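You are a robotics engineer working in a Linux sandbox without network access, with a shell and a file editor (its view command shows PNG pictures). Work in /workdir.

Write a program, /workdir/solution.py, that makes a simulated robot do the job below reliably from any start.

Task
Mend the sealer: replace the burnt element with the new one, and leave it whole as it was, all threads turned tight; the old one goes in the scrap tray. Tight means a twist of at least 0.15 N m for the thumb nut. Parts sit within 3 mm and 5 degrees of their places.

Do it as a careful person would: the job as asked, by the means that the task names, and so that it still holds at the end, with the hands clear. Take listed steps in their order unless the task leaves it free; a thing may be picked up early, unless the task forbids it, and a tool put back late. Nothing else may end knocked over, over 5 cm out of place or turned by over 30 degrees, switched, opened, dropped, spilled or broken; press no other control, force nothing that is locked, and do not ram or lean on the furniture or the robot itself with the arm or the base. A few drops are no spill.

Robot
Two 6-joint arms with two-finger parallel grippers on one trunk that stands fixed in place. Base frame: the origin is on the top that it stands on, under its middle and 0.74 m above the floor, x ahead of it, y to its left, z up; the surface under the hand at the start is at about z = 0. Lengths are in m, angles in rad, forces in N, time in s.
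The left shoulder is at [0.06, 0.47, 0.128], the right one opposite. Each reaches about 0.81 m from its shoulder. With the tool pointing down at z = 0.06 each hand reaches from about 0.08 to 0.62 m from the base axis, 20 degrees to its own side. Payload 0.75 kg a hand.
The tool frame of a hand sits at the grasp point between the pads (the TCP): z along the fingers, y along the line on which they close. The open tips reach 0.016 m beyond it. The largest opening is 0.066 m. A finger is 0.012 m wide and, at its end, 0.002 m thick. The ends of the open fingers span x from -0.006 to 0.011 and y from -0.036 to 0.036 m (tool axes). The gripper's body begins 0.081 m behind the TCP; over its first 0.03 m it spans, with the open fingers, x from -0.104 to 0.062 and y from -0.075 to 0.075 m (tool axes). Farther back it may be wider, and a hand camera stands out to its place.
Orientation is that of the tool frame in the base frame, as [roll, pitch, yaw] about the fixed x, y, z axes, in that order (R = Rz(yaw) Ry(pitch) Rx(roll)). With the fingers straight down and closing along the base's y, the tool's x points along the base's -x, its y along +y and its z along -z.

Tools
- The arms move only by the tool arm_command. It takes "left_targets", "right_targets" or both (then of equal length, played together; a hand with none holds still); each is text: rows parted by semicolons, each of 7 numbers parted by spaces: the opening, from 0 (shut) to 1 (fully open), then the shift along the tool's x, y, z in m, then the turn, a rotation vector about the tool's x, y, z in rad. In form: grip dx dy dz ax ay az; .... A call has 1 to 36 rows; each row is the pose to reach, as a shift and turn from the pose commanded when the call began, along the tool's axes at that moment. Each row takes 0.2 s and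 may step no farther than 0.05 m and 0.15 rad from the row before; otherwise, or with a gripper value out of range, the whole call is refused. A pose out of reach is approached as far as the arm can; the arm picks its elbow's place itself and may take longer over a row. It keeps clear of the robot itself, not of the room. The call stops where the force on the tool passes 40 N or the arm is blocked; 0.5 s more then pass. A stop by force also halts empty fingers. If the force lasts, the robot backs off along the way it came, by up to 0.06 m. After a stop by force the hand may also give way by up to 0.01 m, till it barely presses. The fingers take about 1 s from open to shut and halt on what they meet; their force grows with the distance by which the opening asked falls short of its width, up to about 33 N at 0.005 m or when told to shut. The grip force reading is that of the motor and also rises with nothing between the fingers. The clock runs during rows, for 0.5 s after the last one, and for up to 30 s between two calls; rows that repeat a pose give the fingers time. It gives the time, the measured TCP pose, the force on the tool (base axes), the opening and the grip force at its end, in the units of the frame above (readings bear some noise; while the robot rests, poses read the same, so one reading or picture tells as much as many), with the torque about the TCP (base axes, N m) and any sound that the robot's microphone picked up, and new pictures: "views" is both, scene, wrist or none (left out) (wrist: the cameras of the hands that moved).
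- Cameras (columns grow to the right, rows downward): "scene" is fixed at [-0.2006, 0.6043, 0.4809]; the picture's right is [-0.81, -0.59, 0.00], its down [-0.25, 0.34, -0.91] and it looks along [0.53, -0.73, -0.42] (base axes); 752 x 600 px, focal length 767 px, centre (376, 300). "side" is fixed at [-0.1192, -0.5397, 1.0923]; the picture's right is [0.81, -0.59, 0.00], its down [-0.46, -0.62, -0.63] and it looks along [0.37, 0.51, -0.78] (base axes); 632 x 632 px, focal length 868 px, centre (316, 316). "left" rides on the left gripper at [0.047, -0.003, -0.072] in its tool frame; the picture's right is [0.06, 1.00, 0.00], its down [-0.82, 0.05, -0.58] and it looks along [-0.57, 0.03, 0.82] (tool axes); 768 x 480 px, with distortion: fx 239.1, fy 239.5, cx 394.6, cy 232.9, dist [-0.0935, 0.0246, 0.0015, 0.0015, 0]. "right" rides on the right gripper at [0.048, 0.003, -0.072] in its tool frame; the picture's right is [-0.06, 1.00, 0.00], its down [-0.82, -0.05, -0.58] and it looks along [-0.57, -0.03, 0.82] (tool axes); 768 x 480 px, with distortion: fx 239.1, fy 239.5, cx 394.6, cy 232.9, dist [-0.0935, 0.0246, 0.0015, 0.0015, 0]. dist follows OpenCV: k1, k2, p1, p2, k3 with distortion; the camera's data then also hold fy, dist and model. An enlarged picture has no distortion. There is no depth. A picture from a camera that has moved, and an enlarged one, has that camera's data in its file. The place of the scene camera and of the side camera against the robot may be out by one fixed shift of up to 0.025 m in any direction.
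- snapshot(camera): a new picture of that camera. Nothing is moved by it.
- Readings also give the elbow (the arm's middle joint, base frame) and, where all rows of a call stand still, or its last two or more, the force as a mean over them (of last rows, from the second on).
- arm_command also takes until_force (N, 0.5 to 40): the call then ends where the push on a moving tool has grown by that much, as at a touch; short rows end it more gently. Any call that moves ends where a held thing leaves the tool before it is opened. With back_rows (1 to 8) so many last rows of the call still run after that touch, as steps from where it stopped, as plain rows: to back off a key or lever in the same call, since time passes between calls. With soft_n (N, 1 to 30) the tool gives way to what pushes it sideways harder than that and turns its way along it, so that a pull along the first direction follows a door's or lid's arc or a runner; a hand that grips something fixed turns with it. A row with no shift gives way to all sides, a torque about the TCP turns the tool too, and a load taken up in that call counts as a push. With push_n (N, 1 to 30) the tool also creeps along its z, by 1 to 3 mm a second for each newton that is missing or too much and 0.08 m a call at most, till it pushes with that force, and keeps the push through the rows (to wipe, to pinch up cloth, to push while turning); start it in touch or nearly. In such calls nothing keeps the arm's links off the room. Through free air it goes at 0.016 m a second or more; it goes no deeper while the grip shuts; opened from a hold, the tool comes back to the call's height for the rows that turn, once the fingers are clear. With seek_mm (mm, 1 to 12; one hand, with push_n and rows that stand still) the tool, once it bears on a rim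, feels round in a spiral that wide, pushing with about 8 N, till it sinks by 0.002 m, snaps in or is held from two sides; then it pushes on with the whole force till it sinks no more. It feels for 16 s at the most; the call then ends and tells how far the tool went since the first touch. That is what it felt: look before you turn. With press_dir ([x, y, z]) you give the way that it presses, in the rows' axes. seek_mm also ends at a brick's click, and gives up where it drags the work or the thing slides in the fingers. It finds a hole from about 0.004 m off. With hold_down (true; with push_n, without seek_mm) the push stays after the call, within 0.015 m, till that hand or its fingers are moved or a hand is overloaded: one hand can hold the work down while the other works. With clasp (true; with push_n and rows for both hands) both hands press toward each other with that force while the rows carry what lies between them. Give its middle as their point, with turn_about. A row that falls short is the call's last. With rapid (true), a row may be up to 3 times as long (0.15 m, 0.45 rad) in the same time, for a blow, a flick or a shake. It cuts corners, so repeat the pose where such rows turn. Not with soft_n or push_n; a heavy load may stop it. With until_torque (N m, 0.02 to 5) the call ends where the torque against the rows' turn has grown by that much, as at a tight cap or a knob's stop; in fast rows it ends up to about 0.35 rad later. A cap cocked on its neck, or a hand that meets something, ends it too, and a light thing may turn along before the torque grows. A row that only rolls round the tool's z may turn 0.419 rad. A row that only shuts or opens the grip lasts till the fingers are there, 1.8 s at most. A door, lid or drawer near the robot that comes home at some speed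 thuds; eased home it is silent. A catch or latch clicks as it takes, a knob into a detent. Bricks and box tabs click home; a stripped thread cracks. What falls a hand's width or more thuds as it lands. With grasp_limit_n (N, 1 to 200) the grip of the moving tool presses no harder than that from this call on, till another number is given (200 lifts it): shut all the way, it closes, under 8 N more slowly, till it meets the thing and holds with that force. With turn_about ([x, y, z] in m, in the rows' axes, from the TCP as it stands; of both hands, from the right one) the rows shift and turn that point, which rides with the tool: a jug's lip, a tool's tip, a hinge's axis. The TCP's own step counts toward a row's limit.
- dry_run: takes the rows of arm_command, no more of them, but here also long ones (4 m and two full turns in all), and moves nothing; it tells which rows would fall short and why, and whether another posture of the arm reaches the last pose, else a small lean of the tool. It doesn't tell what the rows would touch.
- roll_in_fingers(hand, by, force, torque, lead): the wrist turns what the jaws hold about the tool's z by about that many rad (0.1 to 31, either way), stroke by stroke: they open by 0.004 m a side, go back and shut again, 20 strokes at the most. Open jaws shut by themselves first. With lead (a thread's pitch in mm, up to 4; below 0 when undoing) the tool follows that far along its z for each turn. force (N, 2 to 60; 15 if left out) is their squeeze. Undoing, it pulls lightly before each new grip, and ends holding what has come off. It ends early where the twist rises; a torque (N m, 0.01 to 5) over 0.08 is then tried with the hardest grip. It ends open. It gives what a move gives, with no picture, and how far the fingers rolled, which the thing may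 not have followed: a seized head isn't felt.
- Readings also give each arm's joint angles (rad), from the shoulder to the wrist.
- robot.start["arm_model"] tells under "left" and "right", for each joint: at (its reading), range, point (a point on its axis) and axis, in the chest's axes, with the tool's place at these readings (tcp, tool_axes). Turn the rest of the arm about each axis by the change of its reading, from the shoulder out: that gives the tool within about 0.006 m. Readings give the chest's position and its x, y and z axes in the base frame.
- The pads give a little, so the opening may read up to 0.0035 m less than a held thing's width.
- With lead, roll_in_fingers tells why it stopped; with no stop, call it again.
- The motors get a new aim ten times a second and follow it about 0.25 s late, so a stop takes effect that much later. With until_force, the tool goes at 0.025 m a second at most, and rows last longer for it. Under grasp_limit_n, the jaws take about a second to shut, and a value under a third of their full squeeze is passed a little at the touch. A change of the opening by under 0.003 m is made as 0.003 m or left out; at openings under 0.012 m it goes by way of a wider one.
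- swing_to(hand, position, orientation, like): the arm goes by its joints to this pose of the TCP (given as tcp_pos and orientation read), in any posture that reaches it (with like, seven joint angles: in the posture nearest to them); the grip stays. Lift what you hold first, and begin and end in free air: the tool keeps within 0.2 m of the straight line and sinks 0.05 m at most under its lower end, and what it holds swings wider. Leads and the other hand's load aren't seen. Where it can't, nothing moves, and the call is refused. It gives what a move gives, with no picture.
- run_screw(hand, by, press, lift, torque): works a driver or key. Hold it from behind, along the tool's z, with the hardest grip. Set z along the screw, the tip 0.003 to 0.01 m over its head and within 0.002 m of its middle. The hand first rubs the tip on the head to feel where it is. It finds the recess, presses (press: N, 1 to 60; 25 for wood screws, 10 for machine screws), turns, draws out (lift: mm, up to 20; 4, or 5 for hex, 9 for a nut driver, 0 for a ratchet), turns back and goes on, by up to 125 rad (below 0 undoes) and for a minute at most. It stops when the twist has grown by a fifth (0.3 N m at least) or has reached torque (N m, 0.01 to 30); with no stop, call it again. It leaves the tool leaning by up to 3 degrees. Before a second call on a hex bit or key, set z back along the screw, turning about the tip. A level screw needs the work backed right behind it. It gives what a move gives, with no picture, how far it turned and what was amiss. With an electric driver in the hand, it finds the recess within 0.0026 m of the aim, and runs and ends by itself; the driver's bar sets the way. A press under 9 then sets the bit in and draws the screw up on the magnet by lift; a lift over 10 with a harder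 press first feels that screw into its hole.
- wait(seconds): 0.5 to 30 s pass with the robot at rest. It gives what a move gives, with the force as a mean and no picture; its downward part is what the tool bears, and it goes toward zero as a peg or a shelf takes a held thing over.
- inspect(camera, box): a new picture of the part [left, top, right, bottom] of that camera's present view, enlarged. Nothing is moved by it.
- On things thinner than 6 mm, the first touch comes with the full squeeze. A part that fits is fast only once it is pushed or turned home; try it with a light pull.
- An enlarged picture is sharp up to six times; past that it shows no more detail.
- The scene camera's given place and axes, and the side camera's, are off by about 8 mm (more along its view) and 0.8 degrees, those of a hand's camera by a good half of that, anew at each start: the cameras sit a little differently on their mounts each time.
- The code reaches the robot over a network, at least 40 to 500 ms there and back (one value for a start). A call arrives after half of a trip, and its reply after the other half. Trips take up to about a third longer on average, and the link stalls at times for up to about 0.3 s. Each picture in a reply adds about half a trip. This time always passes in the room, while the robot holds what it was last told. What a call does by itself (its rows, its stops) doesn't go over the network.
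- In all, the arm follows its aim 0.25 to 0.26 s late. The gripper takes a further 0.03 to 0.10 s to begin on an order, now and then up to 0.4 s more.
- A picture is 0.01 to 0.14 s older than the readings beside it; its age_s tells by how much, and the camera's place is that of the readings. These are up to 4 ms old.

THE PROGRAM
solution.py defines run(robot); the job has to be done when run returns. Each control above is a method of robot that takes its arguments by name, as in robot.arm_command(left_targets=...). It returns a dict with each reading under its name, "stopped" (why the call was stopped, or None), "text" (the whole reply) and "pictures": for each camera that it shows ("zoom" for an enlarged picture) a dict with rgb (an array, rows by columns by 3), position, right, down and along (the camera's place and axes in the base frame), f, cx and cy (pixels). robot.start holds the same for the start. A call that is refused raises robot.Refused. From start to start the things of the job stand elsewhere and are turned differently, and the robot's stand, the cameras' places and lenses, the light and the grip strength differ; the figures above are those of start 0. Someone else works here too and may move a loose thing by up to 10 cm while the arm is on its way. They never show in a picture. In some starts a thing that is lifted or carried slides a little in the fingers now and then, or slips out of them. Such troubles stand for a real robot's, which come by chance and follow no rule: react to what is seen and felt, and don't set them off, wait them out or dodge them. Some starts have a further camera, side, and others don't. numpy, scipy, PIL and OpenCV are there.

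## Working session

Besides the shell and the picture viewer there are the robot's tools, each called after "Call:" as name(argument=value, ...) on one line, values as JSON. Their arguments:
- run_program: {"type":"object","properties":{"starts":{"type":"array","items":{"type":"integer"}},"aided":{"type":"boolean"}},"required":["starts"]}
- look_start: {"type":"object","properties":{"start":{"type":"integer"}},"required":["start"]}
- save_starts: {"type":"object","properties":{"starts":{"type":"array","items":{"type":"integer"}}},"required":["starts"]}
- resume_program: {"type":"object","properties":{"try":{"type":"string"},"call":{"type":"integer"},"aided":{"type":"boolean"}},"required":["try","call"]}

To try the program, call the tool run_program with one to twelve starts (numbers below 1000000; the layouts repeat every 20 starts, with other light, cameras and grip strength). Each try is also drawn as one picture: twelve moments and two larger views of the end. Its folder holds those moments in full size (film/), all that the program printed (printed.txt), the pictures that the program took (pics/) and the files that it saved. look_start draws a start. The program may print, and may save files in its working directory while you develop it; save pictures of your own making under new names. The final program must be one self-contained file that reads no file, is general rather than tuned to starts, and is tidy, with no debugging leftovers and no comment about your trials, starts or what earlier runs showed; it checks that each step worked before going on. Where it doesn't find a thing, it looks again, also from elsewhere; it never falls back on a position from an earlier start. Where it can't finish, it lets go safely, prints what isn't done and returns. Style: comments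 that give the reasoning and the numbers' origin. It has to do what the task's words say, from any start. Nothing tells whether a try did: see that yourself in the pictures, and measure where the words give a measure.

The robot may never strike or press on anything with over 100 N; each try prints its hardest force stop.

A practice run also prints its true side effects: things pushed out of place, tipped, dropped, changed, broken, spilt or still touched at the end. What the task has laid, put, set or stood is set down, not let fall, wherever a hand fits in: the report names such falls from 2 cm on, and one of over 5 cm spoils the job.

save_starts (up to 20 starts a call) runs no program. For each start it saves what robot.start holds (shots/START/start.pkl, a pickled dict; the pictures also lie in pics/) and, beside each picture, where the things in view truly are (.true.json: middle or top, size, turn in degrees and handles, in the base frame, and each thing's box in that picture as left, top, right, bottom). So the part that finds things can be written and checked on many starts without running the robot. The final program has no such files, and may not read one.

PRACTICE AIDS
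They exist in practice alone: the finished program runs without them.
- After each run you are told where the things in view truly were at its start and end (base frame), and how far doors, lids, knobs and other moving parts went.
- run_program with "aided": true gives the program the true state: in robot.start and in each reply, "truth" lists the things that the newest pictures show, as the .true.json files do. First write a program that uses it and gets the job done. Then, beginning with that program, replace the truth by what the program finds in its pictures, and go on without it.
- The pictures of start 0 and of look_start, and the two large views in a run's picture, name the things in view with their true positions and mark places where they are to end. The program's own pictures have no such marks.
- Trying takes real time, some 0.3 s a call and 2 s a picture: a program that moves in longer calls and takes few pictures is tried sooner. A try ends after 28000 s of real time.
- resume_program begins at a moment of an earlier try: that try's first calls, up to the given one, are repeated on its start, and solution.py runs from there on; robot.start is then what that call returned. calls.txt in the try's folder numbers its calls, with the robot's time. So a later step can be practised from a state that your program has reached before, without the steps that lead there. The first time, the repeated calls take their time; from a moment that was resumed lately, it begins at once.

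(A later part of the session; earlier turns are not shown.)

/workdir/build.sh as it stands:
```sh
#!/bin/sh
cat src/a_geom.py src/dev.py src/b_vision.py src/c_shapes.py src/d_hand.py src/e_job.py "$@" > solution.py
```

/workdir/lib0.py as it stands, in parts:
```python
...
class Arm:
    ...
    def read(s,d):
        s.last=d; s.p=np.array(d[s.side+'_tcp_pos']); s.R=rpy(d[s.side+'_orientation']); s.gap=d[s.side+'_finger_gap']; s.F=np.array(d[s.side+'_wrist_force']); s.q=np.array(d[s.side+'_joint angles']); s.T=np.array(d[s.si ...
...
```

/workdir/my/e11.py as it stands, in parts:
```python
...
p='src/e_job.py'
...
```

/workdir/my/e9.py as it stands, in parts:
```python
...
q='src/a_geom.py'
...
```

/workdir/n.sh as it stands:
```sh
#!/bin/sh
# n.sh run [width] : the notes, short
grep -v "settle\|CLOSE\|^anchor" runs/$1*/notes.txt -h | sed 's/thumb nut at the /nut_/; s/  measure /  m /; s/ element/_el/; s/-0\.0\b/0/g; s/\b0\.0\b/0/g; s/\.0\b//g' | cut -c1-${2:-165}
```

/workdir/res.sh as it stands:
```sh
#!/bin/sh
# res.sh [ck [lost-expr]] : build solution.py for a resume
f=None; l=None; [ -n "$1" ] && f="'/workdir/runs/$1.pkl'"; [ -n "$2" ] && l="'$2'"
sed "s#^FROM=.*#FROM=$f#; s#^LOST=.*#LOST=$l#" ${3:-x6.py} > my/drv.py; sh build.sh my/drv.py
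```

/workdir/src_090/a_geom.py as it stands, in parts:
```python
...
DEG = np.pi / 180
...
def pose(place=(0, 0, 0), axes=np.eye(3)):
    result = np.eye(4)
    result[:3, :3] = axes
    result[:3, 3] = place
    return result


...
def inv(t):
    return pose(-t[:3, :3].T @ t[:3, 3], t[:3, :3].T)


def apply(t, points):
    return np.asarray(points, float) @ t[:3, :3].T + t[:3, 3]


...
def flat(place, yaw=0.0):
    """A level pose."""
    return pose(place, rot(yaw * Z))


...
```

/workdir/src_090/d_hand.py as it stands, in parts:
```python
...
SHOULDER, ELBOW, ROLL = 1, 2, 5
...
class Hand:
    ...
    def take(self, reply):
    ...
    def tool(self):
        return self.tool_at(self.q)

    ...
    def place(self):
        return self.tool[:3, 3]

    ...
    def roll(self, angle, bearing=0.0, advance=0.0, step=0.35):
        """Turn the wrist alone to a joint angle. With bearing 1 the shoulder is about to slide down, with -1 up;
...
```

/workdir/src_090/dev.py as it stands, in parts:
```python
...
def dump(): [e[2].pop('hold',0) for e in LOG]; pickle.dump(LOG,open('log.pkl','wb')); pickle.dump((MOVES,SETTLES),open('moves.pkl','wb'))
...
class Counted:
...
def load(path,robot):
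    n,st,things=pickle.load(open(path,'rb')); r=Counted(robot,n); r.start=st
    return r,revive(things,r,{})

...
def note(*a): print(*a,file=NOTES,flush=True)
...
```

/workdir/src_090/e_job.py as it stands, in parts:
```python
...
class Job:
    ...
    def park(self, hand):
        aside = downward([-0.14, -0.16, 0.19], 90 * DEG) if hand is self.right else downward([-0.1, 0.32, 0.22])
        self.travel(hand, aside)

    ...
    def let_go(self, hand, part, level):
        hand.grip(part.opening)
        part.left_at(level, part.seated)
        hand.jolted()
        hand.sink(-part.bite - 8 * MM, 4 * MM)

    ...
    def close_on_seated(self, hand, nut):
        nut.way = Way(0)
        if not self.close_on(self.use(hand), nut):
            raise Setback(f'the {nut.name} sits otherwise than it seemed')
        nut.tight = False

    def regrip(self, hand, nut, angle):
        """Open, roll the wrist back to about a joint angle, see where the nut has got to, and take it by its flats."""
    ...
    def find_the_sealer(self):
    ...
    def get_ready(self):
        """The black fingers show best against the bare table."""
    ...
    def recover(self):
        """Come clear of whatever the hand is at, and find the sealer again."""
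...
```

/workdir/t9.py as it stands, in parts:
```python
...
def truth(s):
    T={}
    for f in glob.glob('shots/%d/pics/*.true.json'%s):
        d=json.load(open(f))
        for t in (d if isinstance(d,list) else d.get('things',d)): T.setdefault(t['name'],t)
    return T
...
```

Call:
resume_program(try="090_start700", call=588, aided=true)

```text
start 700: the program crashed; ended at 1169 s after 98 calls; force stops 0; side effects: sp nut0 is still touched; picture: runs/093_start700/film.png
truly, at the start (base frame, m): new element middle [0.432, 0.025, 0.021], turned -100.0 degrees; element cover middle [0.278, -0.015, 0.067], turned -90.0 degrees; thumb nut middle [0.263, 0.055, 0.07], turned -90.0 degrees; thumb nut middle [0.263, -0.085, 0.07], turned -90.0 degrees; burnt element middle [0.297, -0.015, 0.069], turned -90.0 degrees; scrap top [0.327, 0.225, 0.004], turned -90.0 degrees; spare sealer arm middle [0.297, -0.3, 0.25], turned to 125.0 degrees (shut 0.0, open 125.0); scrap tray middle [0.327, 0.225, 0.013], turned -90.0 degrees; spare sealer middle [0.291, -0.04, 0.056], turned -90.0 degrees; element rest middle [0.432, 0.025, 0.008], turned -100.0 degrees; leaflet middle [0.591, -0.052, 0.133], turned -91.0 degrees; bottle cap middle [0.237, 0.455, 0.011], turned 90.0 degrees; refill bottle middle [0.327, 0.515, 0.07], turned -168.0 degrees; refill bottle middle [0.412, 0.515, 0.07], turned -121.0 degrees; bottle cap middle [0.237, 0.515, 0.011], turned 90.0 degrees
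truly, at the end (base frame, m): new element middle [0.295, -0.015, 0.069], turned -90.0 degrees; element cover middle [0.278, -0.014, 0.067], turned -90.0 degrees; thumb nut middle [0.261, 0.055, 0.07], turned -64.0 degrees; thumb nut middle [0.262, -0.085, 0.07], turned -156.0 degrees; burnt element middle [0.326, 0.221, 0.009], turned 1.0 degrees; scrap top [0.327, 0.217, 0.004], turned -89.0 degrees; spare sealer middle [0.29, -0.04, 0.056], turned -90.0 degrees; element rest middle [0.432, 0.025, 0.008], turned -100.0 degrees; scrap tray middle [0.327, 0.217, 0.013], turned -89.0 degrees; bottle cap middle [0.237, 0.455, 0.011], turned 90.0 degrees; refill bottle middle [0.327, 0.515, 0.07], turned -168.0 degrees; bottle cap middle [0.237, 0.515, 0.011], turned 90.0 degrees; bottle cap middle [0.237, 0.575, 0.011], turned 90.0 degrees; refill bottle middle [0.412, 0.515, 0.07], turned -121.0 degrees; leaflet middle [0.591, -0.052, 0.133], turned -91.0 degrees; refill bottle middle [0.327, 0.6, 0.07], turned 98.0 degrees
truly, parts that move: spare sealer arm turns from 0 (shut) to 125 (open) degrees: 125 at the start, 125 to 125 on the way, 125 at the end
idle 0.016
thumb nut at the front (53.0, 0.07, -89.0) -0.5588524068108499 
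3/1/0.22,0.16/24.8 7/2/0.18,0.15/24.8 10/2/0.08,0.05/24.6 14/2/0.06,0.00/24.3 18/2/0.02,-0.01/23.8 22/1/-0.03,-0.02/23.2 25/3/0.28,0.14/23.2 28/6/0.32,0.19/23.2 32/9/0.39,0.24/23.2 35/12/0.41,0.26/23.2 37/14/0.49,0.33/23.2 40/16/0.53,0.31/23.2 43/18/0.57,0.35/23.2 45/20/0.62,0.37/23.5 48/21/0.61,0.38/23.5 51/22/0.49,0.31/23.5 53/23/0.52,0.36/23.8 56/24/0.49,0.31/24.0 58/25/0.46,0.31/24.3 61/26/0.44,0.33/24.3 64/27/0.46,0.26/24.6 67/28/0.39,0.29/24.6 70/28/0.34,0.24/24.6 73/28/0.14,0.22/24.6 78/28/-0.05,-0.05/23.5 81/28/0.05,0.01/23.0 sealer -89.0
Traceback (most recent call last):
  File "solution.py", line 2223, in run
    hand.roll(hand.q[ROLL]+sign*0.07,0.0)
    ~~~~~~~~~^^^^^^^^^^^^^^^^^^^^^^^^^^^^
  File "solution.py", line 1086, in roll
    self.send([first @ flat(advance * u * Z, turn * u) for u in np.r_[np.arange(count + 1) / count, 1]])
    ~~~~~~~~~^^^^^^^^^^^^^^^^^^^^^^^^^^^^^^^^^^^^^^^^^^^^^^^^^^^^^^^^^^^^^^^^^^^^^^^^^^^^^^^^^^^^^^^^^^^
  File "solution.py", line 985, in send
    raise Setback(f'the {self.side} hand was {reply["stopped"] or "kept short of its goal"}')
<run_path>.Setback: the right hand was stopped in row 3 (right hand): the held thing left the tool; the commanded pose is now the measured one
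```

```bash
cd /workdir && cat > x19.py <<'EOF'
FROM=None
LOST=None
def nut_truth(robot,nut,job):
    robot.snapshot(camera='right')
    s=robot.truth['spare sealer']; S=flat([*s['centre'][:2],0],(s['yaw']+90)*DEG)@pose([.006,.025,0])
    t=min(robot.nuts,key=lambda t:np.linalg.norm(apply(inv(S),t['centre'])-nut.place))
    return t['yaw']-s['yaw'],t['centre'][2],s['yaw']
def run(robot):
    robot=Counted(robot); job=Job(robot); hand=job.right
    job.find_the_sealer(); job.get_ready()
    for nut in job.nuts:
      try:
        job.close_on_seated(hand,nut)
        job.regrip(hand,nut,-1.0)
        y0=nut_truth(robot,nut,job); q0=hand.q[ROLL]; g=hand.reply.get('right_grip_force')
        out=[]; best=0
        for i in range(16):
            hand.roll(hand.q[ROLL]+0.1,0.5)
            t0=hand.twist; q1=hand.q[ROLL]; txt=hand.reply['text']; g=hand.reply['right_grip_force']
            hand.take(robot.wait(seconds=1)); t1=hand.twist; q2=hand.q[ROLL]
            hand.take(robot.wait(seconds=1)); t2=hand.twist; q3=hand.q[ROLL]
            y=nut_truth(robot,nut,job)
            out.append('%.0f/%.0f/%.2f,%.2f,%.2f/%.0f,%.0f/%.1f'%(np.degrees(hand.q[ROLL]-q0),-(y[0]-y0[0]),t0,t1,t2,(q2-q1)*1e3,(q3-q2)*1e3,hand.gap*1e3))
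            best=max(best,t2)
            if best>0.2 and t2<0.1: break
        note('TEST',nut.name,'grip',g,'sealer',y[2],'|',' '.join(out))
        job.let_go(hand,nut,nut.place[2]); nut.tight=True
      except Setback as e:
        note('TEST',e,' '.join(out)); job.recover()
    job.park(hand)
    note('TEXT',txt)
    dump()
EOF
./res.sh "" "" x19.py
```

```text
(no output)
```

Call:
run_program(starts=[700,711,714,729,742,753], aided=true)

```text
start 700: the program ran to its end; ended at 174 s after 125 calls; force stops 0; side effects: none; picture: runs/094_start700/film.png
truly, at the start (base frame, m): new element middle [0.432, 0.025, 0.021], turned -100.0 degrees; element cover middle [0.278, -0.015, 0.067], turned -90.0 degrees; thumb nut middle [0.263, 0.055, 0.07], turned -90.0 degrees; thumb nut middle [0.263, -0.085, 0.07], turned -90.0 degrees; burnt element middle [0.297, -0.015, 0.069], turned -90.0 degrees; scrap top [0.327, 0.225, 0.004], turned -90.0 degrees; spare sealer arm middle [0.297, -0.3, 0.25], turned to 125.0 degrees (shut 0.0, open 125.0); scrap tray middle [0.327, 0.225, 0.013], turned -90.0 degrees; spare sealer middle [0.291, -0.04, 0.056], turned -90.0 degrees; element rest middle [0.432, 0.025, 0.008], turned -100.0 degrees; leaflet middle [0.591, -0.052, 0.133], turned -91.0 degrees; bottle cap middle [0.237, 0.455, 0.011], turned 90.0 degrees; refill bottle middle [0.327, 0.515, 0.07], turned -168.0 degrees; refill bottle middle [0.412, 0.515, 0.07], turned -121.0 degrees; bottle cap middle [0.237, 0.515, 0.011], turned 90.0 degrees
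truly, at the end (base frame, m): new element middle [0.432, 0.025, 0.021], turned -100.0 degrees; element cover middle [0.278, -0.015, 0.067], turned -90.0 degrees; thumb nut middle [0.263, 0.055, 0.07], turned -117.0 degrees; thumb nut middle [0.263, -0.085, 0.07], turned -108.0 degrees; burnt element middle [0.297, -0.015, 0.069], turned -90.0 degrees; scrap top [0.327, 0.225, 0.004], turned -90.0 degrees; spare sealer arm middle [0.297, -0.3, 0.25], turned to 125.0 degrees (shut 0.0, open 125.0); spare sealer middle [0.291, -0.04, 0.056], turned -90.0 degrees; bottle cap middle [0.237, 0.455, 0.011], turned 90.0 degrees; scrap tray middle [0.327, 0.225, 0.013], turned -90.0 degrees; bottle cap middle [0.237, 0.515, 0.011], turned 90.0 degrees; refill bottle middle [0.327, 0.515, 0.07], turned -168.0 degrees; bottle cap middle [0.237, 0.575, 0.011], turned 90.0 degrees; refill bottle middle [0.412, 0.515, 0.07], turned -121.0 degrees; refill bottle middle [0.327, 0.6, 0.07], turned 98.0 degrees; element rest middle [0.432, 0.025, 0.008], turned -100.0 degrees
truly, parts that move: spare sealer arm turns from 0 (shut) to 125 (open) degrees: 125 at the start, 125 to 125 on the way, 125 at the end

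start 711: the program ran to its end; ended at 157 s after 134 calls; force stops 0; side effects: none; picture: runs/094_start711/film.png
truly, at the start (base frame, m): new element middle [0.384, 0.044, 0.021], turned -94.0 degrees; element cover middle [0.278, -0.015, 0.067], turned -90.0 degrees; thumb nut middle [0.263, 0.055, 0.07], turned -90.0 degrees; thumb nut middle [0.263, -0.085, 0.07], turned -90.0 degrees; scrap top [0.327, 0.225, 0.004], turned -90.0 degrees; spare sealer arm middle [0.297, -0.3, 0.25], turned to 125.0 degrees (shut 0.0, open 125.0); spare sealer middle [0.291, -0.04, 0.056], turned -90.0 degrees; scrap tray middle [0.327, 0.225, 0.013], turned -90.0 degrees; element rest middle [0.384, 0.044, 0.008], turned -94.0 degrees; leaflet middle [0.629, -0.072, 0.133], turned -86.0 degrees; bottle cap middle [0.237, 0.455, 0.011], turned 90.0 degrees; refill bottle middle [0.327, 0.515, 0.07], turned -168.0 degrees; refill bottle middle [0.412, 0.515, 0.07], turned -121.0 degrees; bottle cap middle [0.237, 0.515, 0.011], turned 90.0 degrees
truly, at the end (base frame, m): new element middle [0.384, 0.044, 0.021], turned -94.0 degrees; element cover middle [0.278, -0.015, 0.067], turned -90.0 degrees; thumb nut middle [0.263, 0.055, 0.07], turned -109.0 degrees; thumb nut middle [0.263, -0.085, 0.07], turned -107.0 degrees; scrap top [0.327, 0.225, 0.004], turned -90.0 degrees; spare sealer arm middle [0.297, -0.3, 0.25], turned to 125.0 degrees (shut 0.0, open 125.0); spare sealer middle [0.291, -0.04, 0.056], turned -90.0 degrees; bottle cap middle [0.237, 0.455, 0.011], turned 90.0 degrees; scrap tray middle [0.327, 0.225, 0.013], turned -90.0 degrees; refill bottle middle [0.327, 0.515, 0.07], turned -168.0 degrees; bottle cap middle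 [0.237, 0.515, 0.011], turned 90.0 degrees; refill bottle middle [0.412, 0.515, 0.07], turned -121.0 degrees; bottle cap middle [0.237, 0.575, 0.011], turned 90.0 degrees; refill bottle middle [0.327, 0.6, 0.07], turned 98.0 degrees; element rest middle [0.384, 0.044, 0.008], turned -94.0 degrees; bottle cap middle [0.237, 0.635, 0.011], turned 90.0 degrees
truly, parts that move: spare sealer arm turns from 0 (shut) to 125 (open) degrees: 125 at the start, 125 to 125 on the way, 125 at the end

start 714: the program ran to its end; ended at 212 s after 174 calls; force stops 0; side effects: none; picture: runs/094_start714/film.png
truly, at the start (base frame, m): new element middle [0.387, -0.095, 0.021], turned -96.0 degrees; element cover middle [0.278, -0.015, 0.067], turned -90.0 degrees; thumb nut middle [0.263, 0.055, 0.07], turned -90.0 degrees; thumb nut middle [0.263, -0.085, 0.07], turned -90.0 degrees; burnt element middle [0.297, -0.015, 0.069], turned -90.0 degrees; scrap top [0.327, 0.225, 0.004], turned -90.0 degrees; spare sealer arm middle [0.297, -0.3, 0.25], turned to 125.0 degrees (shut 0.0, open 125.0); spare sealer middle [0.291, -0.04, 0.056], turned -90.0 degrees; scrap tray middle [0.327, 0.225, 0.013], turned -90.0 degrees; element rest middle [0.387, -0.095, 0.008], turned -96.0 degrees; leaflet middle [0.602, -0.028, 0.133], turned -99.0 degrees; bottle cap middle [0.237, 0.455, 0.011], turned 90.0 degrees; refill bottle middle [0.327, 0.515, 0.07], turned -168.0 degrees; refill bottle middle [0.412, 0.515, 0.07], turned -121.0 degrees; bottle cap middle [0.237, 0.515, 0.011], turned 90.0 degrees
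truly, at the end (base frame, m): new element middle [0.387, -0.095, 0.021], turned -96.0 degrees; element cover middle [0.278, -0.015, 0.067], turned -90.0 degrees; thumb nut middle [0.263, 0.055, 0.07], turned -114.0 degrees; thumb nut middle [0.263, -0.085, 0.07], turned -117.0 degrees; scrap top [0.327, 0.225, 0.004], turned -90.0 degrees; spare sealer arm middle [0.297, -0.3, 0.25], turned to 125.0 degrees (shut 0.0, open 125.0); spare sealer middle [0.291, -0.04, 0.056], turned -90.0 degrees; bottle cap middle [0.237, 0.455, 0.011], turned 90.0 degrees; scrap tray middle [0.327, 0.225, 0.013], turned -90.0 degrees; refill bottle middle [0.327, 0.515, 0.07], turned -168.0 degrees; bottle cap middle [0.237, 0.515, 0.011], turned 90.0 degrees; element rest middle [0.387, -0.095, 0.008], turned -96.0 degrees; refill bottle middle [0.412, 0.515, 0.07], turned -121.0 degrees; bottle cap middle [0.237, 0.575, 0.011], turned 90.0 degrees; refill bottle middle [0.327, 0.6, 0.07], turned 98.0 degrees; bottle cap middle [0.237, 0.635, 0.011], turned 90.0 degrees
truly, parts that move: spare sealer arm turns from 0 (shut) to 125 (open) degrees: 125 at the start, 125 to 125 on the way, 125 at the end

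start 729: the program ran to its end; ended at 201 s after 166 calls; force stops 0; side effects: none; picture: runs/094_start729/film.png
truly, at the start (base frame, m): new element middle [0.372, -0.149, 0.021], turned -84.0 degrees; element cover middle [0.228, -0.065, 0.067], turned -90.0 degrees; thumb nut middle [0.213, 0.005, 0.07], turned -90.0 degrees; thumb nut middle [0.213, -0.135, 0.07], turned -90.0 degrees; burnt element middle [0.247, -0.065, 0.069], turned -90.0 degrees; scrap top [0.277, 0.175, 0.004], turned -90.0 degrees; spare sealer arm middle [0.247, -0.35, 0.25], turned to 125.0 degrees (shut 0.0, open 125.0); spare sealer middle [0.241, -0.09, 0.056], turned -90.0 degrees; element rest middle [0.372, -0.149, 0.008], turned -84.0 degrees; scrap tray middle [0.277, 0.175, 0.013], turned -90.0 degrees; leaflet middle [0.531, -0.06, 0.133], turned -94.0 degrees; refill bottle middle [0.362, 0.465, 0.07], turned -121.0 degrees; bottle cap middle [0.187, 0.405, 0.011], turned 90.0 degrees; refill bottle middle [0.277, 0.465, 0.07], turned -168.0 degrees
truly, at the end (base frame, m): new element middle [0.372, -0.149, 0.021], turned -84.0 degrees; element cover middle [0.228, -0.065, 0.067], turned -90.0 degrees; thumb nut middle [0.213, 0.005, 0.07], turned -117.0 degrees; thumb nut middle [0.213, -0.135, 0.07], turned -112.0 degrees; burnt element middle [0.247, -0.065, 0.069], turned -90.0 degrees; scrap top [0.277, 0.175, 0.004], turned -90.0 degrees; spare sealer arm middle [0.247, -0.35, 0.25], turned to 125.0 degrees (shut 0.0, open 125.0); spare sealer middle [0.241, -0.09, 0.056], turned -90.0 degrees; bottle cap middle [0.187, 0.405, 0.011], turned 90.0 degrees; scrap tray middle [0.277, 0.175, 0.013], turned -90.0 degrees; bottle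 cap middle [0.187, 0.465, 0.011], turned 90.0 degrees; refill bottle middle [0.277, 0.465, 0.07], turned -168.0 degrees; element rest middle [0.372, -0.149, 0.008], turned -84.0 degrees; bottle cap middle [0.187, 0.525, 0.011], turned 90.0 degrees; refill bottle middle [0.362, 0.465, 0.07], turned -121.0 degrees; refill bottle middle [0.277, 0.55, 0.07], turned 98.0 degrees
truly, parts that move: spare sealer arm turns from 0 (shut) to 125 (open) degrees: 125 at the start, 125 to 125 on the way, 125 at the end

start 742: the program ran to its end; ended at 202 s after 141 calls; force stops 0; side effects: none; picture: runs/094_start742/film.png
truly, at the start (base frame, m): new element middle [0.41, -0.1, 0.021], turned -89.0 degrees; element cover middle [0.278, -0.065, 0.067], turned -90.0 degrees; thumb nut middle [0.263, 0.005, 0.07], turned -90.0 degrees; thumb nut middle [0.263, -0.135, 0.07], turned -90.0 degrees; burnt element middle [0.297, -0.065, 0.069], turned -90.0 degrees; scrap top [0.327, 0.175, 0.004], turned -90.0 degrees; spare sealer arm middle [0.297, -0.35, 0.25], turned to 125.0 degrees (shut 0.0, open 125.0); spare sealer middle [0.291, -0.09, 0.056], turned -90.0 degrees; element rest middle [0.41, -0.1, 0.008], turned -89.0 degrees; scrap tray middle [0.327, 0.175, 0.013], turned -90.0 degrees; leaflet middle [0.567, -0.13, 0.133], turned -88.0 degrees; bottle cap middle [0.237, 0.405, 0.011], turned 90.0 degrees; refill bottle middle [0.327, 0.465, 0.07], turned -168.0 degrees; refill bottle middle [0.412, 0.465, 0.07], turned -121.0 degrees
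truly, at the end (base frame, m): new element middle [0.41, -0.1, 0.021], turned -89.0 degrees; element cover middle [0.278, -0.065, 0.067], turned -90.0 degrees; thumb nut middle [0.263, 0.005, 0.07], turned -115.0 degrees; thumb nut middle [0.263, -0.135, 0.07], turned -112.0 degrees; burnt element middle [0.297, -0.065, 0.069], turned -90.0 degrees; scrap top [0.327, 0.175, 0.004], turned -90.0 degrees; spare sealer arm middle [0.297, -0.35, 0.25], turned to 125.0 degrees (shut 0.0, open 125.0); spare sealer middle [0.291, -0.09, 0.056], turned -90.0 degrees; scrap tray middle [0.327, 0.175, 0.013], turned -90.0 degrees; bottle cap middle [0.237, 0.405, 0.011], turned 90.0 degrees; refill bottle middle [0.327, 0.465, 0.07], turned -168.0 degrees; bottle cap middle [0.237, 0.465, 0.011], turned 90.0 degrees; element rest middle [0.41, -0.1, 0.008], turned -89.0 degrees; refill bottle middle [0.412, 0.465, 0.07], turned -121.0 degrees; bottle cap middle [0.237, 0.525, 0.011], turned 90.0 degrees; refill bottle middle [0.327, 0.55, 0.07], turned 98.0 degrees
truly, parts that move: spare sealer arm turns from 0 (shut) to 125 (open) degrees: 125 at the start, 125 to 125 on the way, 125 at the end

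start 753: the program ran to its end; ended at 169 s after 131 calls; force stops 0; side effects: none; picture: runs/094_start753/film.png
truly, at the start (base frame, m): new element middle [0.426, -0.037, 0.021], turned -71.0 degrees; element cover middle [0.278, -0.065, 0.067], turned -90.0 degrees; thumb nut middle [0.263, 0.005, 0.07], turned -90.0 degrees; thumb nut middle [0.263, -0.135, 0.07], turned -90.0 degrees; burnt element middle [0.297, -0.065, 0.069], turned -90.0 degrees; scrap top [0.327, 0.175, 0.004], turned -90.0 degrees; spare sealer arm middle [0.297, -0.35, 0.25], turned to 125.0 degrees (shut 0.0, open 125.0); spare sealer middle [0.291, -0.09, 0.056], turned -90.0 degrees; scrap tray middle [0.327, 0.175, 0.013], turned -90.0 degrees; element rest middle [0.426, -0.037, 0.008], turned -71.0 degrees; leaflet middle [0.623, -0.126, 0.133], turned -93.0 degrees; bottle cap middle [0.237, 0.405, 0.011], turned 90.0 degrees; refill bottle middle [0.327, 0.465, 0.07], turned -168.0 degrees; refill bottle middle [0.412, 0.465, 0.07], turned -121.0 degrees; bottle cap middle [0.237, 0.465, 0.011], turned 90.0 degrees
truly, at the end (base frame, m): new element middle [0.426, -0.037, 0.021], turned -71.0 degrees; element cover middle [0.278, -0.065, 0.067], turned -90.0 degrees; thumb nut middle [0.263, 0.005, 0.07], turned -108.0 degrees; thumb nut middle [0.263, -0.135, 0.07], turned -107.0 degrees; burnt element middle [0.297, -0.065, 0.069], turned -90.0 degrees; scrap top [0.327, 0.175, 0.004], turned -90.0 degrees; spare sealer arm middle [0.297, -0.35, 0.25], turned to 125.0 degrees (shut 0.0, open 125.0); spare sealer middle [0.291, -0.09, 0.056], turned -90.0 degrees; bottle cap middle [0.237, 0.405, 0.011], turned 90.0 degrees; scrap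 tray middle [0.327, 0.175, 0.013], turned -90.0 degrees; refill bottle middle [0.327, 0.465, 0.07], turned -168.0 degrees; bottle cap middle [0.237, 0.465, 0.011], turned 90.0 degrees; refill bottle middle [0.412, 0.465, 0.07], turned -121.0 degrees; bottle cap middle [0.237, 0.525, 0.011], turned 90.0 degrees; refill bottle middle [0.327, 0.55, 0.07], turned 98.0 degrees; element rest middle [0.426, -0.037, 0.008], turned -71.0 degrees
truly, parts that move: spare sealer arm turns from 0 (shut) to 125 (open) degrees: 125 at the start, 125 to 125 on the way, 125 at the end
```

```bash
cd /workdir && python final.py >/dev/null; grep -h "TEST\|SOUND" runs/094_start*/notes.txt | sed 's/thumb nut at the //; s/0\.\([0-9][0-9]\)/.\1/g' | cut -c1-520; grep -A12 TEXT runs/094_start700/notes.txt | cut -c1-200
```

```text
TEST hinge grip 32.2 sealer -90.0 | 5/5/.21,.15,.10/4,1/23.8 10/10/.33,.21,.16/7,5/23.8 15/15/.41,.30,.24/11,4/23.8 19/16/.39,.23,.19/11,4/24.0 24/17/.43,.25,.20/8,5/24.3 29/18/.34,.27,.21/7,3/24.6 34/18/.17,.13,.16/2,0/24.6 39/18/.02,.04,-.04/0,1/23.5
TEST front grip 32.1 sealer -90.0 | 5/6/.22,.16,.14/6,1/23.2 10/10/.32,.27,.21/8,6/23.2 15/15/.44,.29,.22/12,5/23.2 20/18/.53,.28,.19/15,5/23.5 24/21/.54,.34,.22/15,6/23.5 29/23/.48,.34,.20/11,5/24.0 34/24/.50,.33,.28/13,5/24.3 38/25/.40,.30,.25/7,4/24.6 43/26/.36,.29,.20/5,4/24.6 48/26/.15,.09,.13/2,2/24.3 54/26/.13,.04,.05/3,0/23.5
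TEST hinge grip 26.3 sealer -90.0 | 5/5/.23,.21,.16/4,2/24.0 10/10/.33,.24,.25/8,3/24.0 14/14/.46,.33,.22/10,5/24.0 19/15/.42,.27,.23/10,1/24.3 24/16/.42,.28,.21/9,3/24.5 29/17/.32,.28,.22/5,4/24.7 34/17/.19,.17,.17/0,1/24.3 39/17/.10,.03,.06/-0,2/23.5
TEST front grip 25.9 sealer -90.0 | 5/5/.21,.16,.14/4,2/25.0 10/6/.19,.09,.11/4,2/24.8 16/6/.11,.09,.08/3,1/24.7 21/6/-.04,-.05,-.03/2,0/23.8 27/6/.12,.15,.08/2,2/23.3 32/9/.28,.20,.15/5,4/23.1 36/12/.38,.25,.18/6,4/23.3 41/15/.42,.30,.22/10,4/23.5 46/16/.46,.27,.22/8,6/23.8 51/17/.42,.29,.20/7,5/24.1 56/18/.42,.29,.18/9,3/24.5 60/19/.35,.26,.21/7,3/24.7 65/19/.21,.16,.18/4,0/24.3 71/19/.12,.10,.10/4,2/23.5
TEST hinge grip 30.8 sealer -90.0 | 5/5/.25,.19,.12/6,2/23.7 10/10/.36,.22,.15/8,3/23.7 15/15/.41,.28,.19/9,5/23.7 19/16/.41,.28,.20/7,5/24.3 24/17/.37,.28,.19/9,3/24.6 29/18/.34,.24,.20/8,5/24.6 34/18/.13,.13,.09/0,2/24.3 39/18/.11,.02,.09/3,0/23.4 44/18/.14,.12,.16/2,0/22.8 49/18/.22,.20,.16/3,0/22.5 54/19/.28,.23,.21/4,3/22.5 59/19/.29,.20,.15/5,2/22.2 63/23/.63,.42,.30/16,8/22.2 67/27/.75,.44,.39/17,6/22.5 72/27/.12,.13,.07/2,2/20.4
TEST front grip 30.9 sealer -90.0 | 5/5/.18,.11,.10/4,2/24.9 11/7/.13,.11,.06/8,1/24.9 16/7/.14,.07,.04/4,1/24.6 22/7/.00,-.04,-.04/3,0/24.0 28/7/.15,.08,.09/5,2/23.1 33/11/.27,.23,.16/5,4/23.1 38/15/.37,.25,.16/9,5/23.1 43/18/.44,.32,.23/10,5/23.4 47/21/.52,.35,.25/12,5/23.4 52/23/.46,.30,.23/9,5/24.0 57/24/.46,.29,.22/9,5/24.3 62/25/.33,.25,.23/7,4/24.6 67/25/.34,.28,.23/5,4/24.6 72/25/.17,.16,.14/2,2/24.3 78/25/.10,.04,.04/0,1/23.1
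TEST hinge grip 33.4 sealer -90.0 | 5/5/.20,.08,.09/5,1/24.9 10/7/.20,.13,.09/5,0/24.9 16/7/.11,.12,.09/4,-1/24.6 21/7/-.04,-.03,-.03/-3,2/23.7 26/7/.14,.12,.11/5,0/23.1 32/9/.25,.20,.09/8,3/23.1 37/12/.37,.27,.22/6,4/23.1 41/15/.44,.27,.18/11,4/23.1 46/18/.50,.37,.27/13,7/23.4 51/19/.41,.31,.23/7,6/23.7 55/20/.43,.27,.25/8,4/24.0 60/21/.42,.27,.23/7,1/24.0 64/22/.18,.16,.19/2,0/23.7 70/22/.12,.06,.06/2,0/22.8
TEST front grip 32.9 sealer -90.0 | 5/5/.21,.15,.11/4,2/24.9 10/9/.29,.22,.16/8,0/24.9 15/9/.19,.16,.15/4,0/24.6 20/9/.15,.12,.10/2,2/24.3 26/9/.00,.02,-.06/1,2/23.4 31/10/.24,.17,.12/4,2/23.1 35/12/.35,.26,.20/7,5/23.1 40/16/.44,.28,.23/10,6/23.1 44/19/.49,.37,.23/13,5/23.4 49/22/.55,.40,.29/12,6/23.4 53/23/.55,.35,.25/12,5/23.7 57/24/.51,.37,.30/9,6/24.0 62/25/.43,.29,.23/9,4/24.3 67/27/.44,.35,.25/10,6/24.6 71/27/.23,.19,.17/5,1/24.3 77/27/.08,.03,.07/0,1/23.4
TEST hinge grip 32.8 sealer -90.0 | 5/5/.24,.18,.14/2,4/23.8 10/10/.35,.23,.18/4,4/23.8 15/15/.40,.27,.19/11,5/23.8 20/18/.50,.27,.19/13,5/23.8 24/20/.43,.32,.20/9,6/24.2 29/21/.45,.28,.24/10,6/24.2 34/22/.39,.27,.28/8,4/24.6 40/22/.25,.22,.14/5,1/24.2 45/22/.13,.09,.08/1,2/23.0
TEST front grip 33.4 sealer -90.0 | 5/5/.23,.14,.13/6,1/25.0 10/9/.28,.17,.16/7,3/25.0 15/9/.23,.14,.10/5,2/24.6 21/9/-.01,-.06,-.07/2,-0/24.2 27/9/.06,.02,-.02/3,2/23.4 32/10/.29,.15,.17/5,4/23.0 37/13/.35,.27,.18/9,4/23.0 42/16/.42,.29,.19/10,6/23.0 46/20/.50,.33,.24/14,5/23.4 51/22/.50,.31,.20/13,4/23.8 56/23/.52,.34,.22/11,7/24.2 60/24/.48,.27,.26/10,5/24.2 65/25/.44,.29,.24/10,5/24.6 70/25/.22,.17,.15/2,2/24.2 75/25/.10,.06,.08/2,0/23.4
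TEST hinge grip 31.6 sealer -90.0 | 5/5/.22,.14,.08/5,2/23.9 10/9/.29,.23,.17/4,3/23.9 15/14/.35,.24,.20/12,3/23.9 20/15/.38,.24,.18/10,5/24.3 25/16/.30,.23,.24/6,2/24.7 30/17/.26,.20,.18/7,2/24.9 35/17/.17,.17,.17/4,1/24.9 40/17/.12,.11,.09/5,1/24.9
TEST front grip 32.1 sealer -90.0 | 5/5/.18,.15,.11/5,2/24.9 11/5/.16,.10,.06/5,-0/24.9 16/5/-.03,-.01,-.02/0,0/24.3 22/5/.04,-.00,.01/2,1/23.6 27/5/.16,.10,.09/4,2/23.2 32/8/.30,.20,.13/7,2/23.2 37/11/.35,.21,.17/9,4/23.2 42/14/.40,.28,.21/10,3/23.4 46/16/.42,.27,.21/9,3/23.6 51/16/.37,.27,.18/7,4/23.8 56/17/.22,.21,.15/4,1/23.8 61/17/.31,.21,.22/6,2/23.6 66/17/.03,.03,.08/0,-0/21.5
TEXT time: 163.1
left_tcp_pos: [0.1596, 0.3195, 0.219]
left_orientation: [3.14, 0.003, -3.1]
left_wrist_force: [0.0, -0.1, -0.3]
left_ft_torque: [0.03, 0.01, -0.04]
left_finger_gap: 0.0659
left_grip_force: 0.1
left_joint angles: [0.99, -0.597, 0.0, 2.138, -0.003, 1.6, 1.03]
left_elbow: [-0.006, 0.5699, 0.4101]
right_tcp_pos: [0.2569, 0.0536, 0.0883]
right_orientation: [3.089, -0.004, -2.147]
right_wrist_force: [-2.5, -7.5, 2.7]
right_ft_torque: [0.23, -0.06, 0.12]
```

```bash
cd /workdir && for s in 711 729 742; do ./n.sh 094_start$s 170 | grep "  m nut\|nut in tool"; done; grep -h "nut in tool" runs/090_start*/notes.txt | sed 's/.*gap \[//; s/\]//' | sort -n | awk '{a[int($1*2+.5)/2]++} END{for(k in a) print k, a[k]}' | sort -n; grep -n "def nut_edges" -A32 src/c_shapes.py; grep -n "KNOB\b\|^KNOB\|^COLLAR\|^NUT" src/c_shapes.py | head
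```

```text
  m nut_hinge 0.95 91 [-34 -70 79][0 0 0.3]  moved [0 0 0.1]  TRUE [-34 -70] top 79 yaw 0 tilt 0
  m nut_hinge 1.00 96 [-34 -70 79.1][0 0 0.1]  moved [0 0 0.1]  TRUE [-34 -70] top 79 yaw 0 tilt 0
  m nut_hinge 0.99 95 [-34 -70 79.2][0 0 0]  moved [0 0 0.1]  TRUE [-34 -70] top 79 yaw 0 tilt 0
  m nut_hinge 1.00 96 [-34 -70 80.6][-0.2 0.3 0]  moved [-0.1 -0.4 1.1]  TRUE [-34 -70] top 79 yaw 0 tilt 0
  nut in tool [-0.1 -0.1 7.6] gap [24]
  m nut_front 0.95 91 [-34 70 79][0 0 0.9]  moved [0 0.1 -0.1]  TRUE [-34 70] top 79 yaw 0 tilt 0
  m nut_front 1.00 96 [-34 70 79][-0.1 0 0.1]  moved [0 0 -0.1]  TRUE [-34 70] top 79 yaw 0 tilt 0
  m nut_front 0.97 92 [-33.9 70 78.9][0 0 -0.4]  moved [0.1 0 0]  TRUE [-34 70] top 79 yaw 0 tilt 0
  m nut_front 1.00 96 [-34 70 80.4][-0.2 0.5 0.1]  moved [0 -0.4 1.1]  TRUE [-34 70] top 79 yaw 0 tilt 0
  nut in tool [0.5 -0.1 7.1] gap [25]
  m nut_hinge 0.91 87 [-34 -70 78.9][0 0 1.3]  moved [0.1 0 -0.2]  TRUE [-34 -70] top 79 yaw 0 tilt 0
  m nut_hinge 0.96 92 [-33.9 -70 79.2][0 0 0.2]  moved [0 0 0.4]  TRUE [-34 -70] top 79 yaw 0 tilt 0
  m nut_hinge 0.98 93 [-34 -70 79.2][0 0 -0.3]  moved [0 0 0]  TRUE [-34 -70] top 79 yaw 0 tilt 0
  m nut_hinge 0.98 88 [-34 -70 80][-0.2 0.1 -0.3]  moved [-0.1 -0.4 0.7]  TRUE [-34 -70] top 79 yaw 0 tilt 0
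  nut in tool [1 0 6.9] gap [24.9]
  m nut_front 0.92 88 [-33.9 70 78.9][0 0 -0.5]  moved [0.1 0.1 -0.1]  TRUE [-34 70] top 79 yaw 0 tilt 0
  m nut_front 1.00 96 [-34 70 78.9][0 0 0.6]  moved [-0.1 0.1 -0.1]  TRUE [-34 70] top 79 yaw 0 tilt 0
  m nut_front 0.98 91 [-34 70 79][0 0 0.2]  moved [0 0 0.1]  TRUE [-34 70] top 79 yaw 0 tilt 0
  m nut_front 1.00 96 [-34 70 80.6][-0.2 0.1 0.1]  moved [-0.1 -0.4 1.4]  TRUE [-34 70] top 79 yaw 0 tilt 0
  nut in tool [0.6 0.1 6.7] gap [24.9]
  m nut_hinge 0.88 84 [-34 -70.1 79.3][0 0 -0.2]  moved [0 -0.1 0.3]  TRUE [-34 -70] top 79 yaw 0 tilt 0
  m nut_hinge 0.97 91 [-34 -70.1 79.3][0.1 0 -0.2]  moved [0 -0.1 0.1]  TRUE [-34 -70] top 79 yaw 0 tilt 0
  m nut_hinge 0.97 88 [-34 -70.1 79.2][0 0 0]  moved [0 0 -0.1]  TRUE [-34 -70] top 79 yaw 0 tilt 0
  m nut_hinge 0.97 93 [-34 -70 79.7][-0.2 0.1 0]  moved [0.2 -0.4 0.5]  TRUE [-34 -70] top 79 yaw 0 tilt 0
  nut in tool [-0.6 0 7.7] gap [23.8]
  m nut_front 0.94 90 [-34 70 79.4][0 0 0.2]  moved [0 0 0.4]  TRUE [-34 70] top 79 yaw 0 tilt 0
  m nut_front 0.96 92 [-34 69.9 79.3][0 0 0.4]  moved [0 -0.1 0]  TRUE [-34 70] top 79 yaw 0 tilt 0
  m nut_front 0.97 92 [-34.1 69.9 79.3][0.1 0 -0.2]  moved [0 -0.1 0]  TRUE [-34 70] top 79 yaw 0 tilt 0
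  m nut_front 1.00 95 [-34 70 80.1][-0.2 0.1 -0.4]  moved [0.1 -0.3 0.6]  TRUE [-34 70] top 79 yaw 0 tilt 0
  nut in tool [-0.6 0 7] gap [25]
23 68
23.5 140
24 67
25 6
159:def nut_edges(eye):
160-    """The twelve-sided top of the knob and its bore: they tell an upright nut's place best, and how it is turned."""
161-    edges = Edges()
162-    corners = NUT[1, 0] * ring(12)
163-    for a, b in zip(corners, np.roll(corners, -1, 0)):
164-        edges.name = 'top%d' % ((eye - a) @ (a + b) > 0)  # DEV
165-        edges.line(a, b, unit(a + b), warm, 1.1 * MM)
166-    edges.name = 'bore'  # DEV
167-    edges.circle((0, 0, 0), 3.3 * MM, dark, 24)
168-    return edges
169-
170-
171-def round_nut_edges(eye):
172-    """The same for a nut that may be turned any way."""
173-    edges = Edges()
174-    edges.circle((0, 0, 0), KNOB[0], warm, 48)
175-    edges.circle((0, 0, 0), 3.3 * MM, dark, 24)
176-    return edges
177-
178-
179-def tray_edges(eye):
180-    edges = Edges()
181-    edges.name = 'tray'  # DEV
182-    edges.outline(*TRAY, 3 * MM, eye, dark, 6 * MM, foot=False)
183-    return edges
184-
24:NUT = box((-13, 13), (-13, 13), (-18, 0))
25:KNOB, COLLAR = np.array([[12.8, -12, 0], [7, -18, -12]]) * MM  # the nut's two bodies: radius, foot and top
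26:KNOB_MIDDLE = -6 * MM * Z
136:    for (radius, foot, top), (other_radius, other_foot, other_top) in ((KNOB, COLLAR), (COLLAR, KNOB)):
150:    face, end, bore = (0, 0, 3.3 * MM) if eye[2] > 0 else (KNOB[1], COLLAR[1], 2.7 * MM)
152:        near = ring(64)[ring(64) @ eye > KNOB[0]]
153:        edges.add(KNOB[0] * near + face * Z, np.cross(Z, near), near, warm)
174:    edges.circle((0, 0, 0), KNOB[0], warm, 48)
```

```bash
cd /workdir && ls runs/094_start729/pics | grep png | head -30 | tr '\n' ' '; sed -n 1,60p runs/094_start729/calls.txt | cut -c1-150 | tail -32; grep -n "def wrapped" -A4 src/a_geom.py; grep -n "def downward" -A6 src/a_geom.py
```

```text
000_left.png 000_right.png 000_scene.png 000_side.png 004_zoom.png 007_zoom.png 011_right.png 012_right.png 014_right.png 016_right.png 019_right.png 021_right.png 027_zoom.png 030_right.png 035_right.png 040_right.png 045_right.png 049_right.png 054_right.png 059_right.png 064_right.png 068_right.png 073_right.png 078_right.png 083_right.png 087_right.png 092_right.png 097_right.png 102_right.png 104_right.png 29 37.6 s snapshot
30 38.9 s arm_command
31 40.5 s wait
32 42.1 s wait
33 42.2 s snapshot
34 43.4 s arm_command
35 45.0 s wait
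36 46.6 s wait
37 46.7 s snapshot
38 48.1 s arm_command
39 49.7 s wait
40 51.3 s wait
41 51.4 s snapshot
42 52.7 s arm_command
43 54.3 s wait
44 55.9 s wait
45 56.0 s snapshot
46 57.2 s arm_command
47 58.8 s wait
48 60.4 s wait
49 60.5 s snapshot
50 61.8 s arm_command
51 63.4 s wait
52 65.0 s wait
53 65.1 s snapshot
54 66.4 s arm_command
55 68.0 s wait
56 69.6 s wait
57 69.7 s snapshot
58 70.9 s arm_command
59 72.5 s wait
60 74.1 s wait
90:def wrapped(angle, period):
91-    return (angle + period / 2) % period - period / 2
92-
93-
94-def tilt_of(t):
127:def downward(place, yaw=0.0, lean=0.0):
128-    """Tool pose with the fingers down. At yaw 0 they close along y and the camera looks toward +x;
129-    lean swings the fingertips away from the camera's side, about the line on which they close."""
130-    return pose(place, rot(yaw * Z) @ np.diag([-1.0, 1.0, -1.0]) @ rot(-lean * Y))
131-
132-
```

```bash
cd /workdir && cat > t54.py <<'EOF'
import cv2,numpy as np,sys,glob
ims=[]
for r,names in (('094_start729',['027_zoom','030_right']),('094_start700',None)):
    if names is None:
        z=sorted(glob.glob(f'runs/{r}/pics/*_zoom.png'))[-1]; k=int(z.split('/')[-1][:3])
        nxt=[p for p in sorted(glob.glob(f'runs/{r}/pics/*_right.png')) if int(p.split('/')[-1][:3])>k][0]
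        ps=[z,nxt]
    else: ps=[f'runs/{r}/pics/{n}.png' for n in names]
    a=cv2.resize(cv2.imread(ps[0]),(640,400)); b=cv2.imread(ps[1]); print(ps)
    b=cv2.resize(b[190:290,315:475],(640,400),interpolation=cv2.INTER_CUBIC)
    ims.append(np.hstack([a,b]))
cv2.imwrite('my/m.png',np.vstack(ims))
EOF
python t54.py; sed -n 22,29p runs/094_start729/calls.txt; grep -v "^look" runs/094_start729/notes.txt | sed -n 8,24p | cut -c1-170
```

```text
['runs/094_start729/pics/027_zoom.png', 'runs/094_start729/pics/030_right.png']
['runs/094_start700/pics/093_zoom.png', 'runs/094_start700/pics/098_right.png']
22 30.5 s inspect
23 31.9 s arm_command
24 32.9 s arm_command
25 33.0 s snapshot
26 34.3 s arm_command
27 35.9 s wait
28 37.5 s wait
29 37.6 s snapshot
  measure thumb nut at the hinge 0.91 87 [-34.0 -70.0 78.9][-0.0 -0.0 1.3]  moved [0.1 0.0 -0.2]  TRUE [-34.0 -70.0] top 79 yaw 0 tilt 0
  measure thumb nut at the hinge 0.96 92 [-33.9 -70.0 79.2][-0.0 -0.0 0.2]  moved [0.0 -0.0 0.4]  TRUE [-34.0 -70.0] top 79 yaw 0 tilt 0
  measure thumb nut at the hinge 0.98 93 [-34.0 -70.0 79.2][-0.0 -0.0 -0.3]  moved [-0.0 0.0 -0.0]  TRUE [-34.0 -70.0] top 79 yaw 0 tilt 0
  settle 14.4 [0.0 0.0 0.0 0.0 0.0 -501.2] miss [1.2 -0.0 0.2 2.0 3.5 8.3] -> 0.6
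  grasp off by [0.2 0.6 0.4][-0.2 0.0 0.5]
  gap [23.7]
  measure thumb nut at the hinge 0.98 88 [-34.0 -70.0 80.0][-0.2 0.1 -0.3]  moved [-0.1 -0.4 0.7]  TRUE [-34.0 -70.0] top 79 yaw 0 tilt 0
  nut in tool [1.0 0.0 6.9] gap [24.9]
TEST thumb nut at the hinge grip 33.4 sealer -90.0 | 5/5/0.20,0.08,0.09/5,1/24.9 10/7/0.20,0.13,0.09/5,0/24.9 16/7/0.11,0.12,0.09/4,-1/24.6 21/7/-0.04,-0.03,-0.03/-3,2/23
  measure thumb nut at the front 0.92 88 [-33.9 70.0 78.9][-0.0 -0.0 -0.5]  moved [0.1 0.1 -0.1]  TRUE [-34.0 70.0] top 79 yaw 0 tilt 0
  measure thumb nut at the front 1.00 96 [-34.0 70.0 78.9][-0.0 0.0 0.6]  moved [-0.1 0.1 -0.1]  TRUE [-34.0 70.0] top 79 yaw 0 tilt 0
  settle 14.6 [0.0 0.0 0.0 0.0 0.0 510.5] miss [0.3 -0.8 2.0 -0.7 -0.8 -2.2] -> 0.6
  measure thumb nut at the front 0.98 91 [-34.0 70.0 79.0][-0.0 -0.0 0.2]  moved [0.0 -0.0 0.1]  TRUE [-34.0 70.0] top 79 yaw 0 tilt 0
  grasp off by [0.4 -0.3 0.2][0.2 0.4 -0.4]
  gap [23.7]
  measure thumb nut at the front 1.00 96 [-34.0 70.0 80.6][-0.2 0.1 0.1]  moved [-0.1 -0.4 1.4]  TRUE [-34.0 70.0] top 79 yaw 0 tilt 0
  settle 1.7 [0.0 6.0 0.0 -3.4 0.0 -4.1] miss [0.5 1.5 -3.3 -0.4 2.0 3.5] -> 1.1
```

View /workdir/my/m.png

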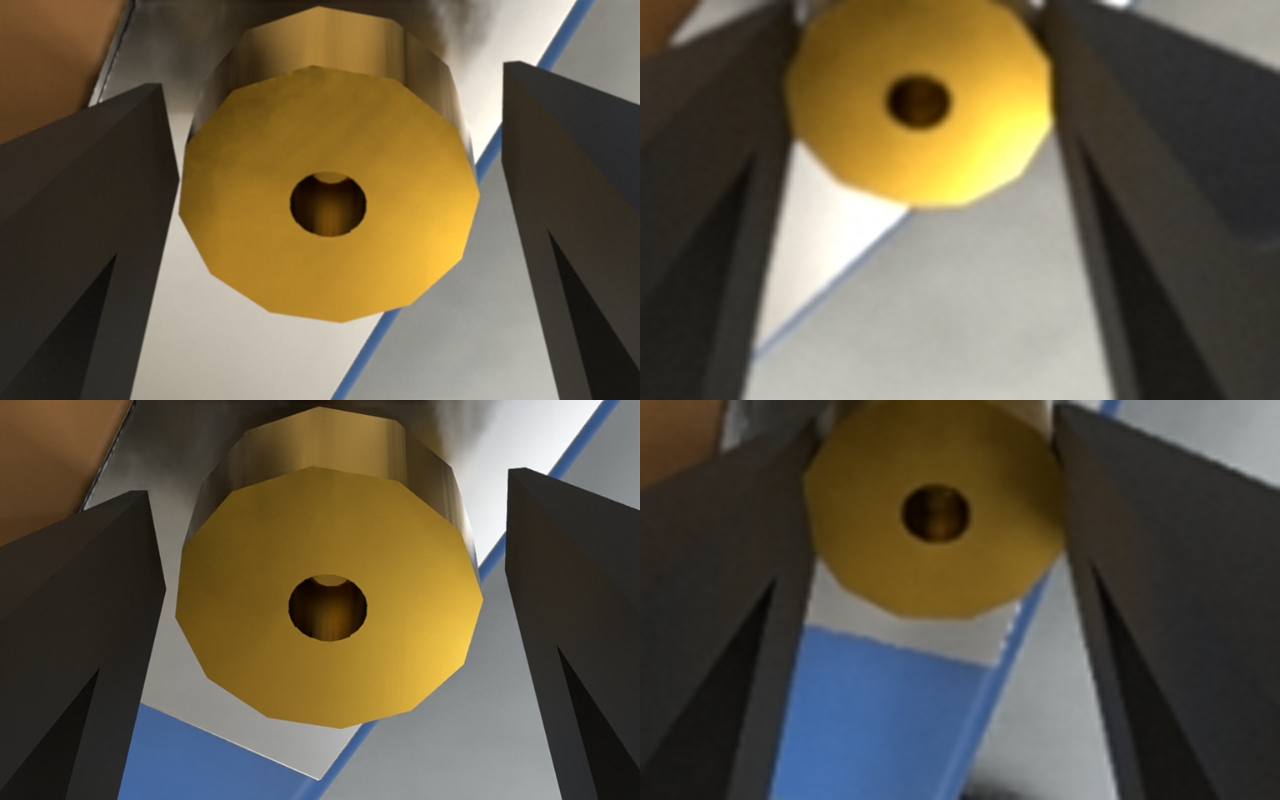

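```bash
cd /workdir && cat > t55.py <<'EOF'
import json,numpy as np,glob,re
for s in (700,711,714,729,742,753):
    r=f'runs/094_start{s}'
    gaps=re.findall(r'nut in tool.*gap \[(.*)\]',open(r+'/notes.txt').read())
    zs=[z for z in sorted(glob.glob(r+'/pics/*_zoom.json'))][-2:]
    for z,g in zip(zs,gaps):
        k=int(z.split('/')[-1][:3]); nxt=[p for p in sorted(glob.glob(r+'/pics/*_right.json')) if int(p.split('/')[-1][:3])>k][0]
        prv=[p for p in sorted(glob.glob(r+'/pics/*_right.json')) if int(p.split('/')[-1][:3])<k][-1]
        def yaw(p):
            d=json.load(open(p)); a=np.array(d['along']); rr=np.array(d['right']); return np.degrees(np.arctan2(rr[1],rr[0])),np.degrees(np.arctan2(a[1],a[0]))
        print(s,g,'before %.1f'%yaw(prv)[0],'zoom %.1f'%yaw(z)[0],'after %.1f'%yaw(nxt)[0])
EOF
python t55.py
```

```text
700 23.8 before -168.7 zoom -156.6 after -167.9
700 23.2 before -167.6 zoom -148.6 after -163.0
711 24.0 before 161.9 zoom -154.3 after -168.1
711 25.0 before 162.7 zoom -147.2 after -137.9
714 24.0 before -170.7 zoom -157.1 after -170.5
714 24.9 before 162.4 zoom -149.5 after -137.7
729 24.9 before 162.8 zoom -153.7 after -138.9
729 24.9 before 162.9 zoom -146.3 after -137.9
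742 23.8 before -167.1 zoom -154.1 after -166.3
742 25.0 before 162.5 zoom -147.2 after -138.2
753 23.9 before -170.2 zoom -157.0 after -169.0
753 24.9 before -169.8 zoom -149.0 after -140.3
```

```bash
cd /workdir && cat > t56.py <<'EOF'
import glob,re,collections
rows=[]
for f in sorted(glob.glob('runs/0[6-9]*_start*/notes.txt')):
    sec=''; cur=None
    for l in open(f):
        if l.startswith('====='): sec=l; cur=None
        if 'back on' in sec:
            m=re.match(r'  gap \[(.*)\]',l)
            if m: cur=[f.split('/')[1],float(m.group(1)),0,0]; rows.append(cur)
            if cur and 'NOT MOUNTED' in l: cur[2]+=1
            if cur and l.startswith('  mounted'): cur[3]+=1
st=collections.defaultdict(lambda:[0,0,0])
for r in rows:
    if r[2]+r[3]:
        k=round(r[1]*2)/2; st[k][0]+=1; st[k][1]+=r[2]>0; st[k][2]+=r[2]
for k in sorted(st): print(k,st[k])
print([r for r in rows if r[2]])
EOF
python t56.py
```

```text
23.0 [8, 1, 1]
23.5 [6, 2, 2]
24.0 [1, 0, 0]
24.5 [2, 0, 0]
25.0 [15, 3, 3]
[['074_start634', 23.4, 1, 1], ['084_start557', 24.9, 1, 1], ['090_start737', 23.4, 1, 1], ['090_start775', 24.9, 1, 1], ['090_start775', 24.9, 1, 1], ['090_start784', 23.1, 1, 1]]
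```

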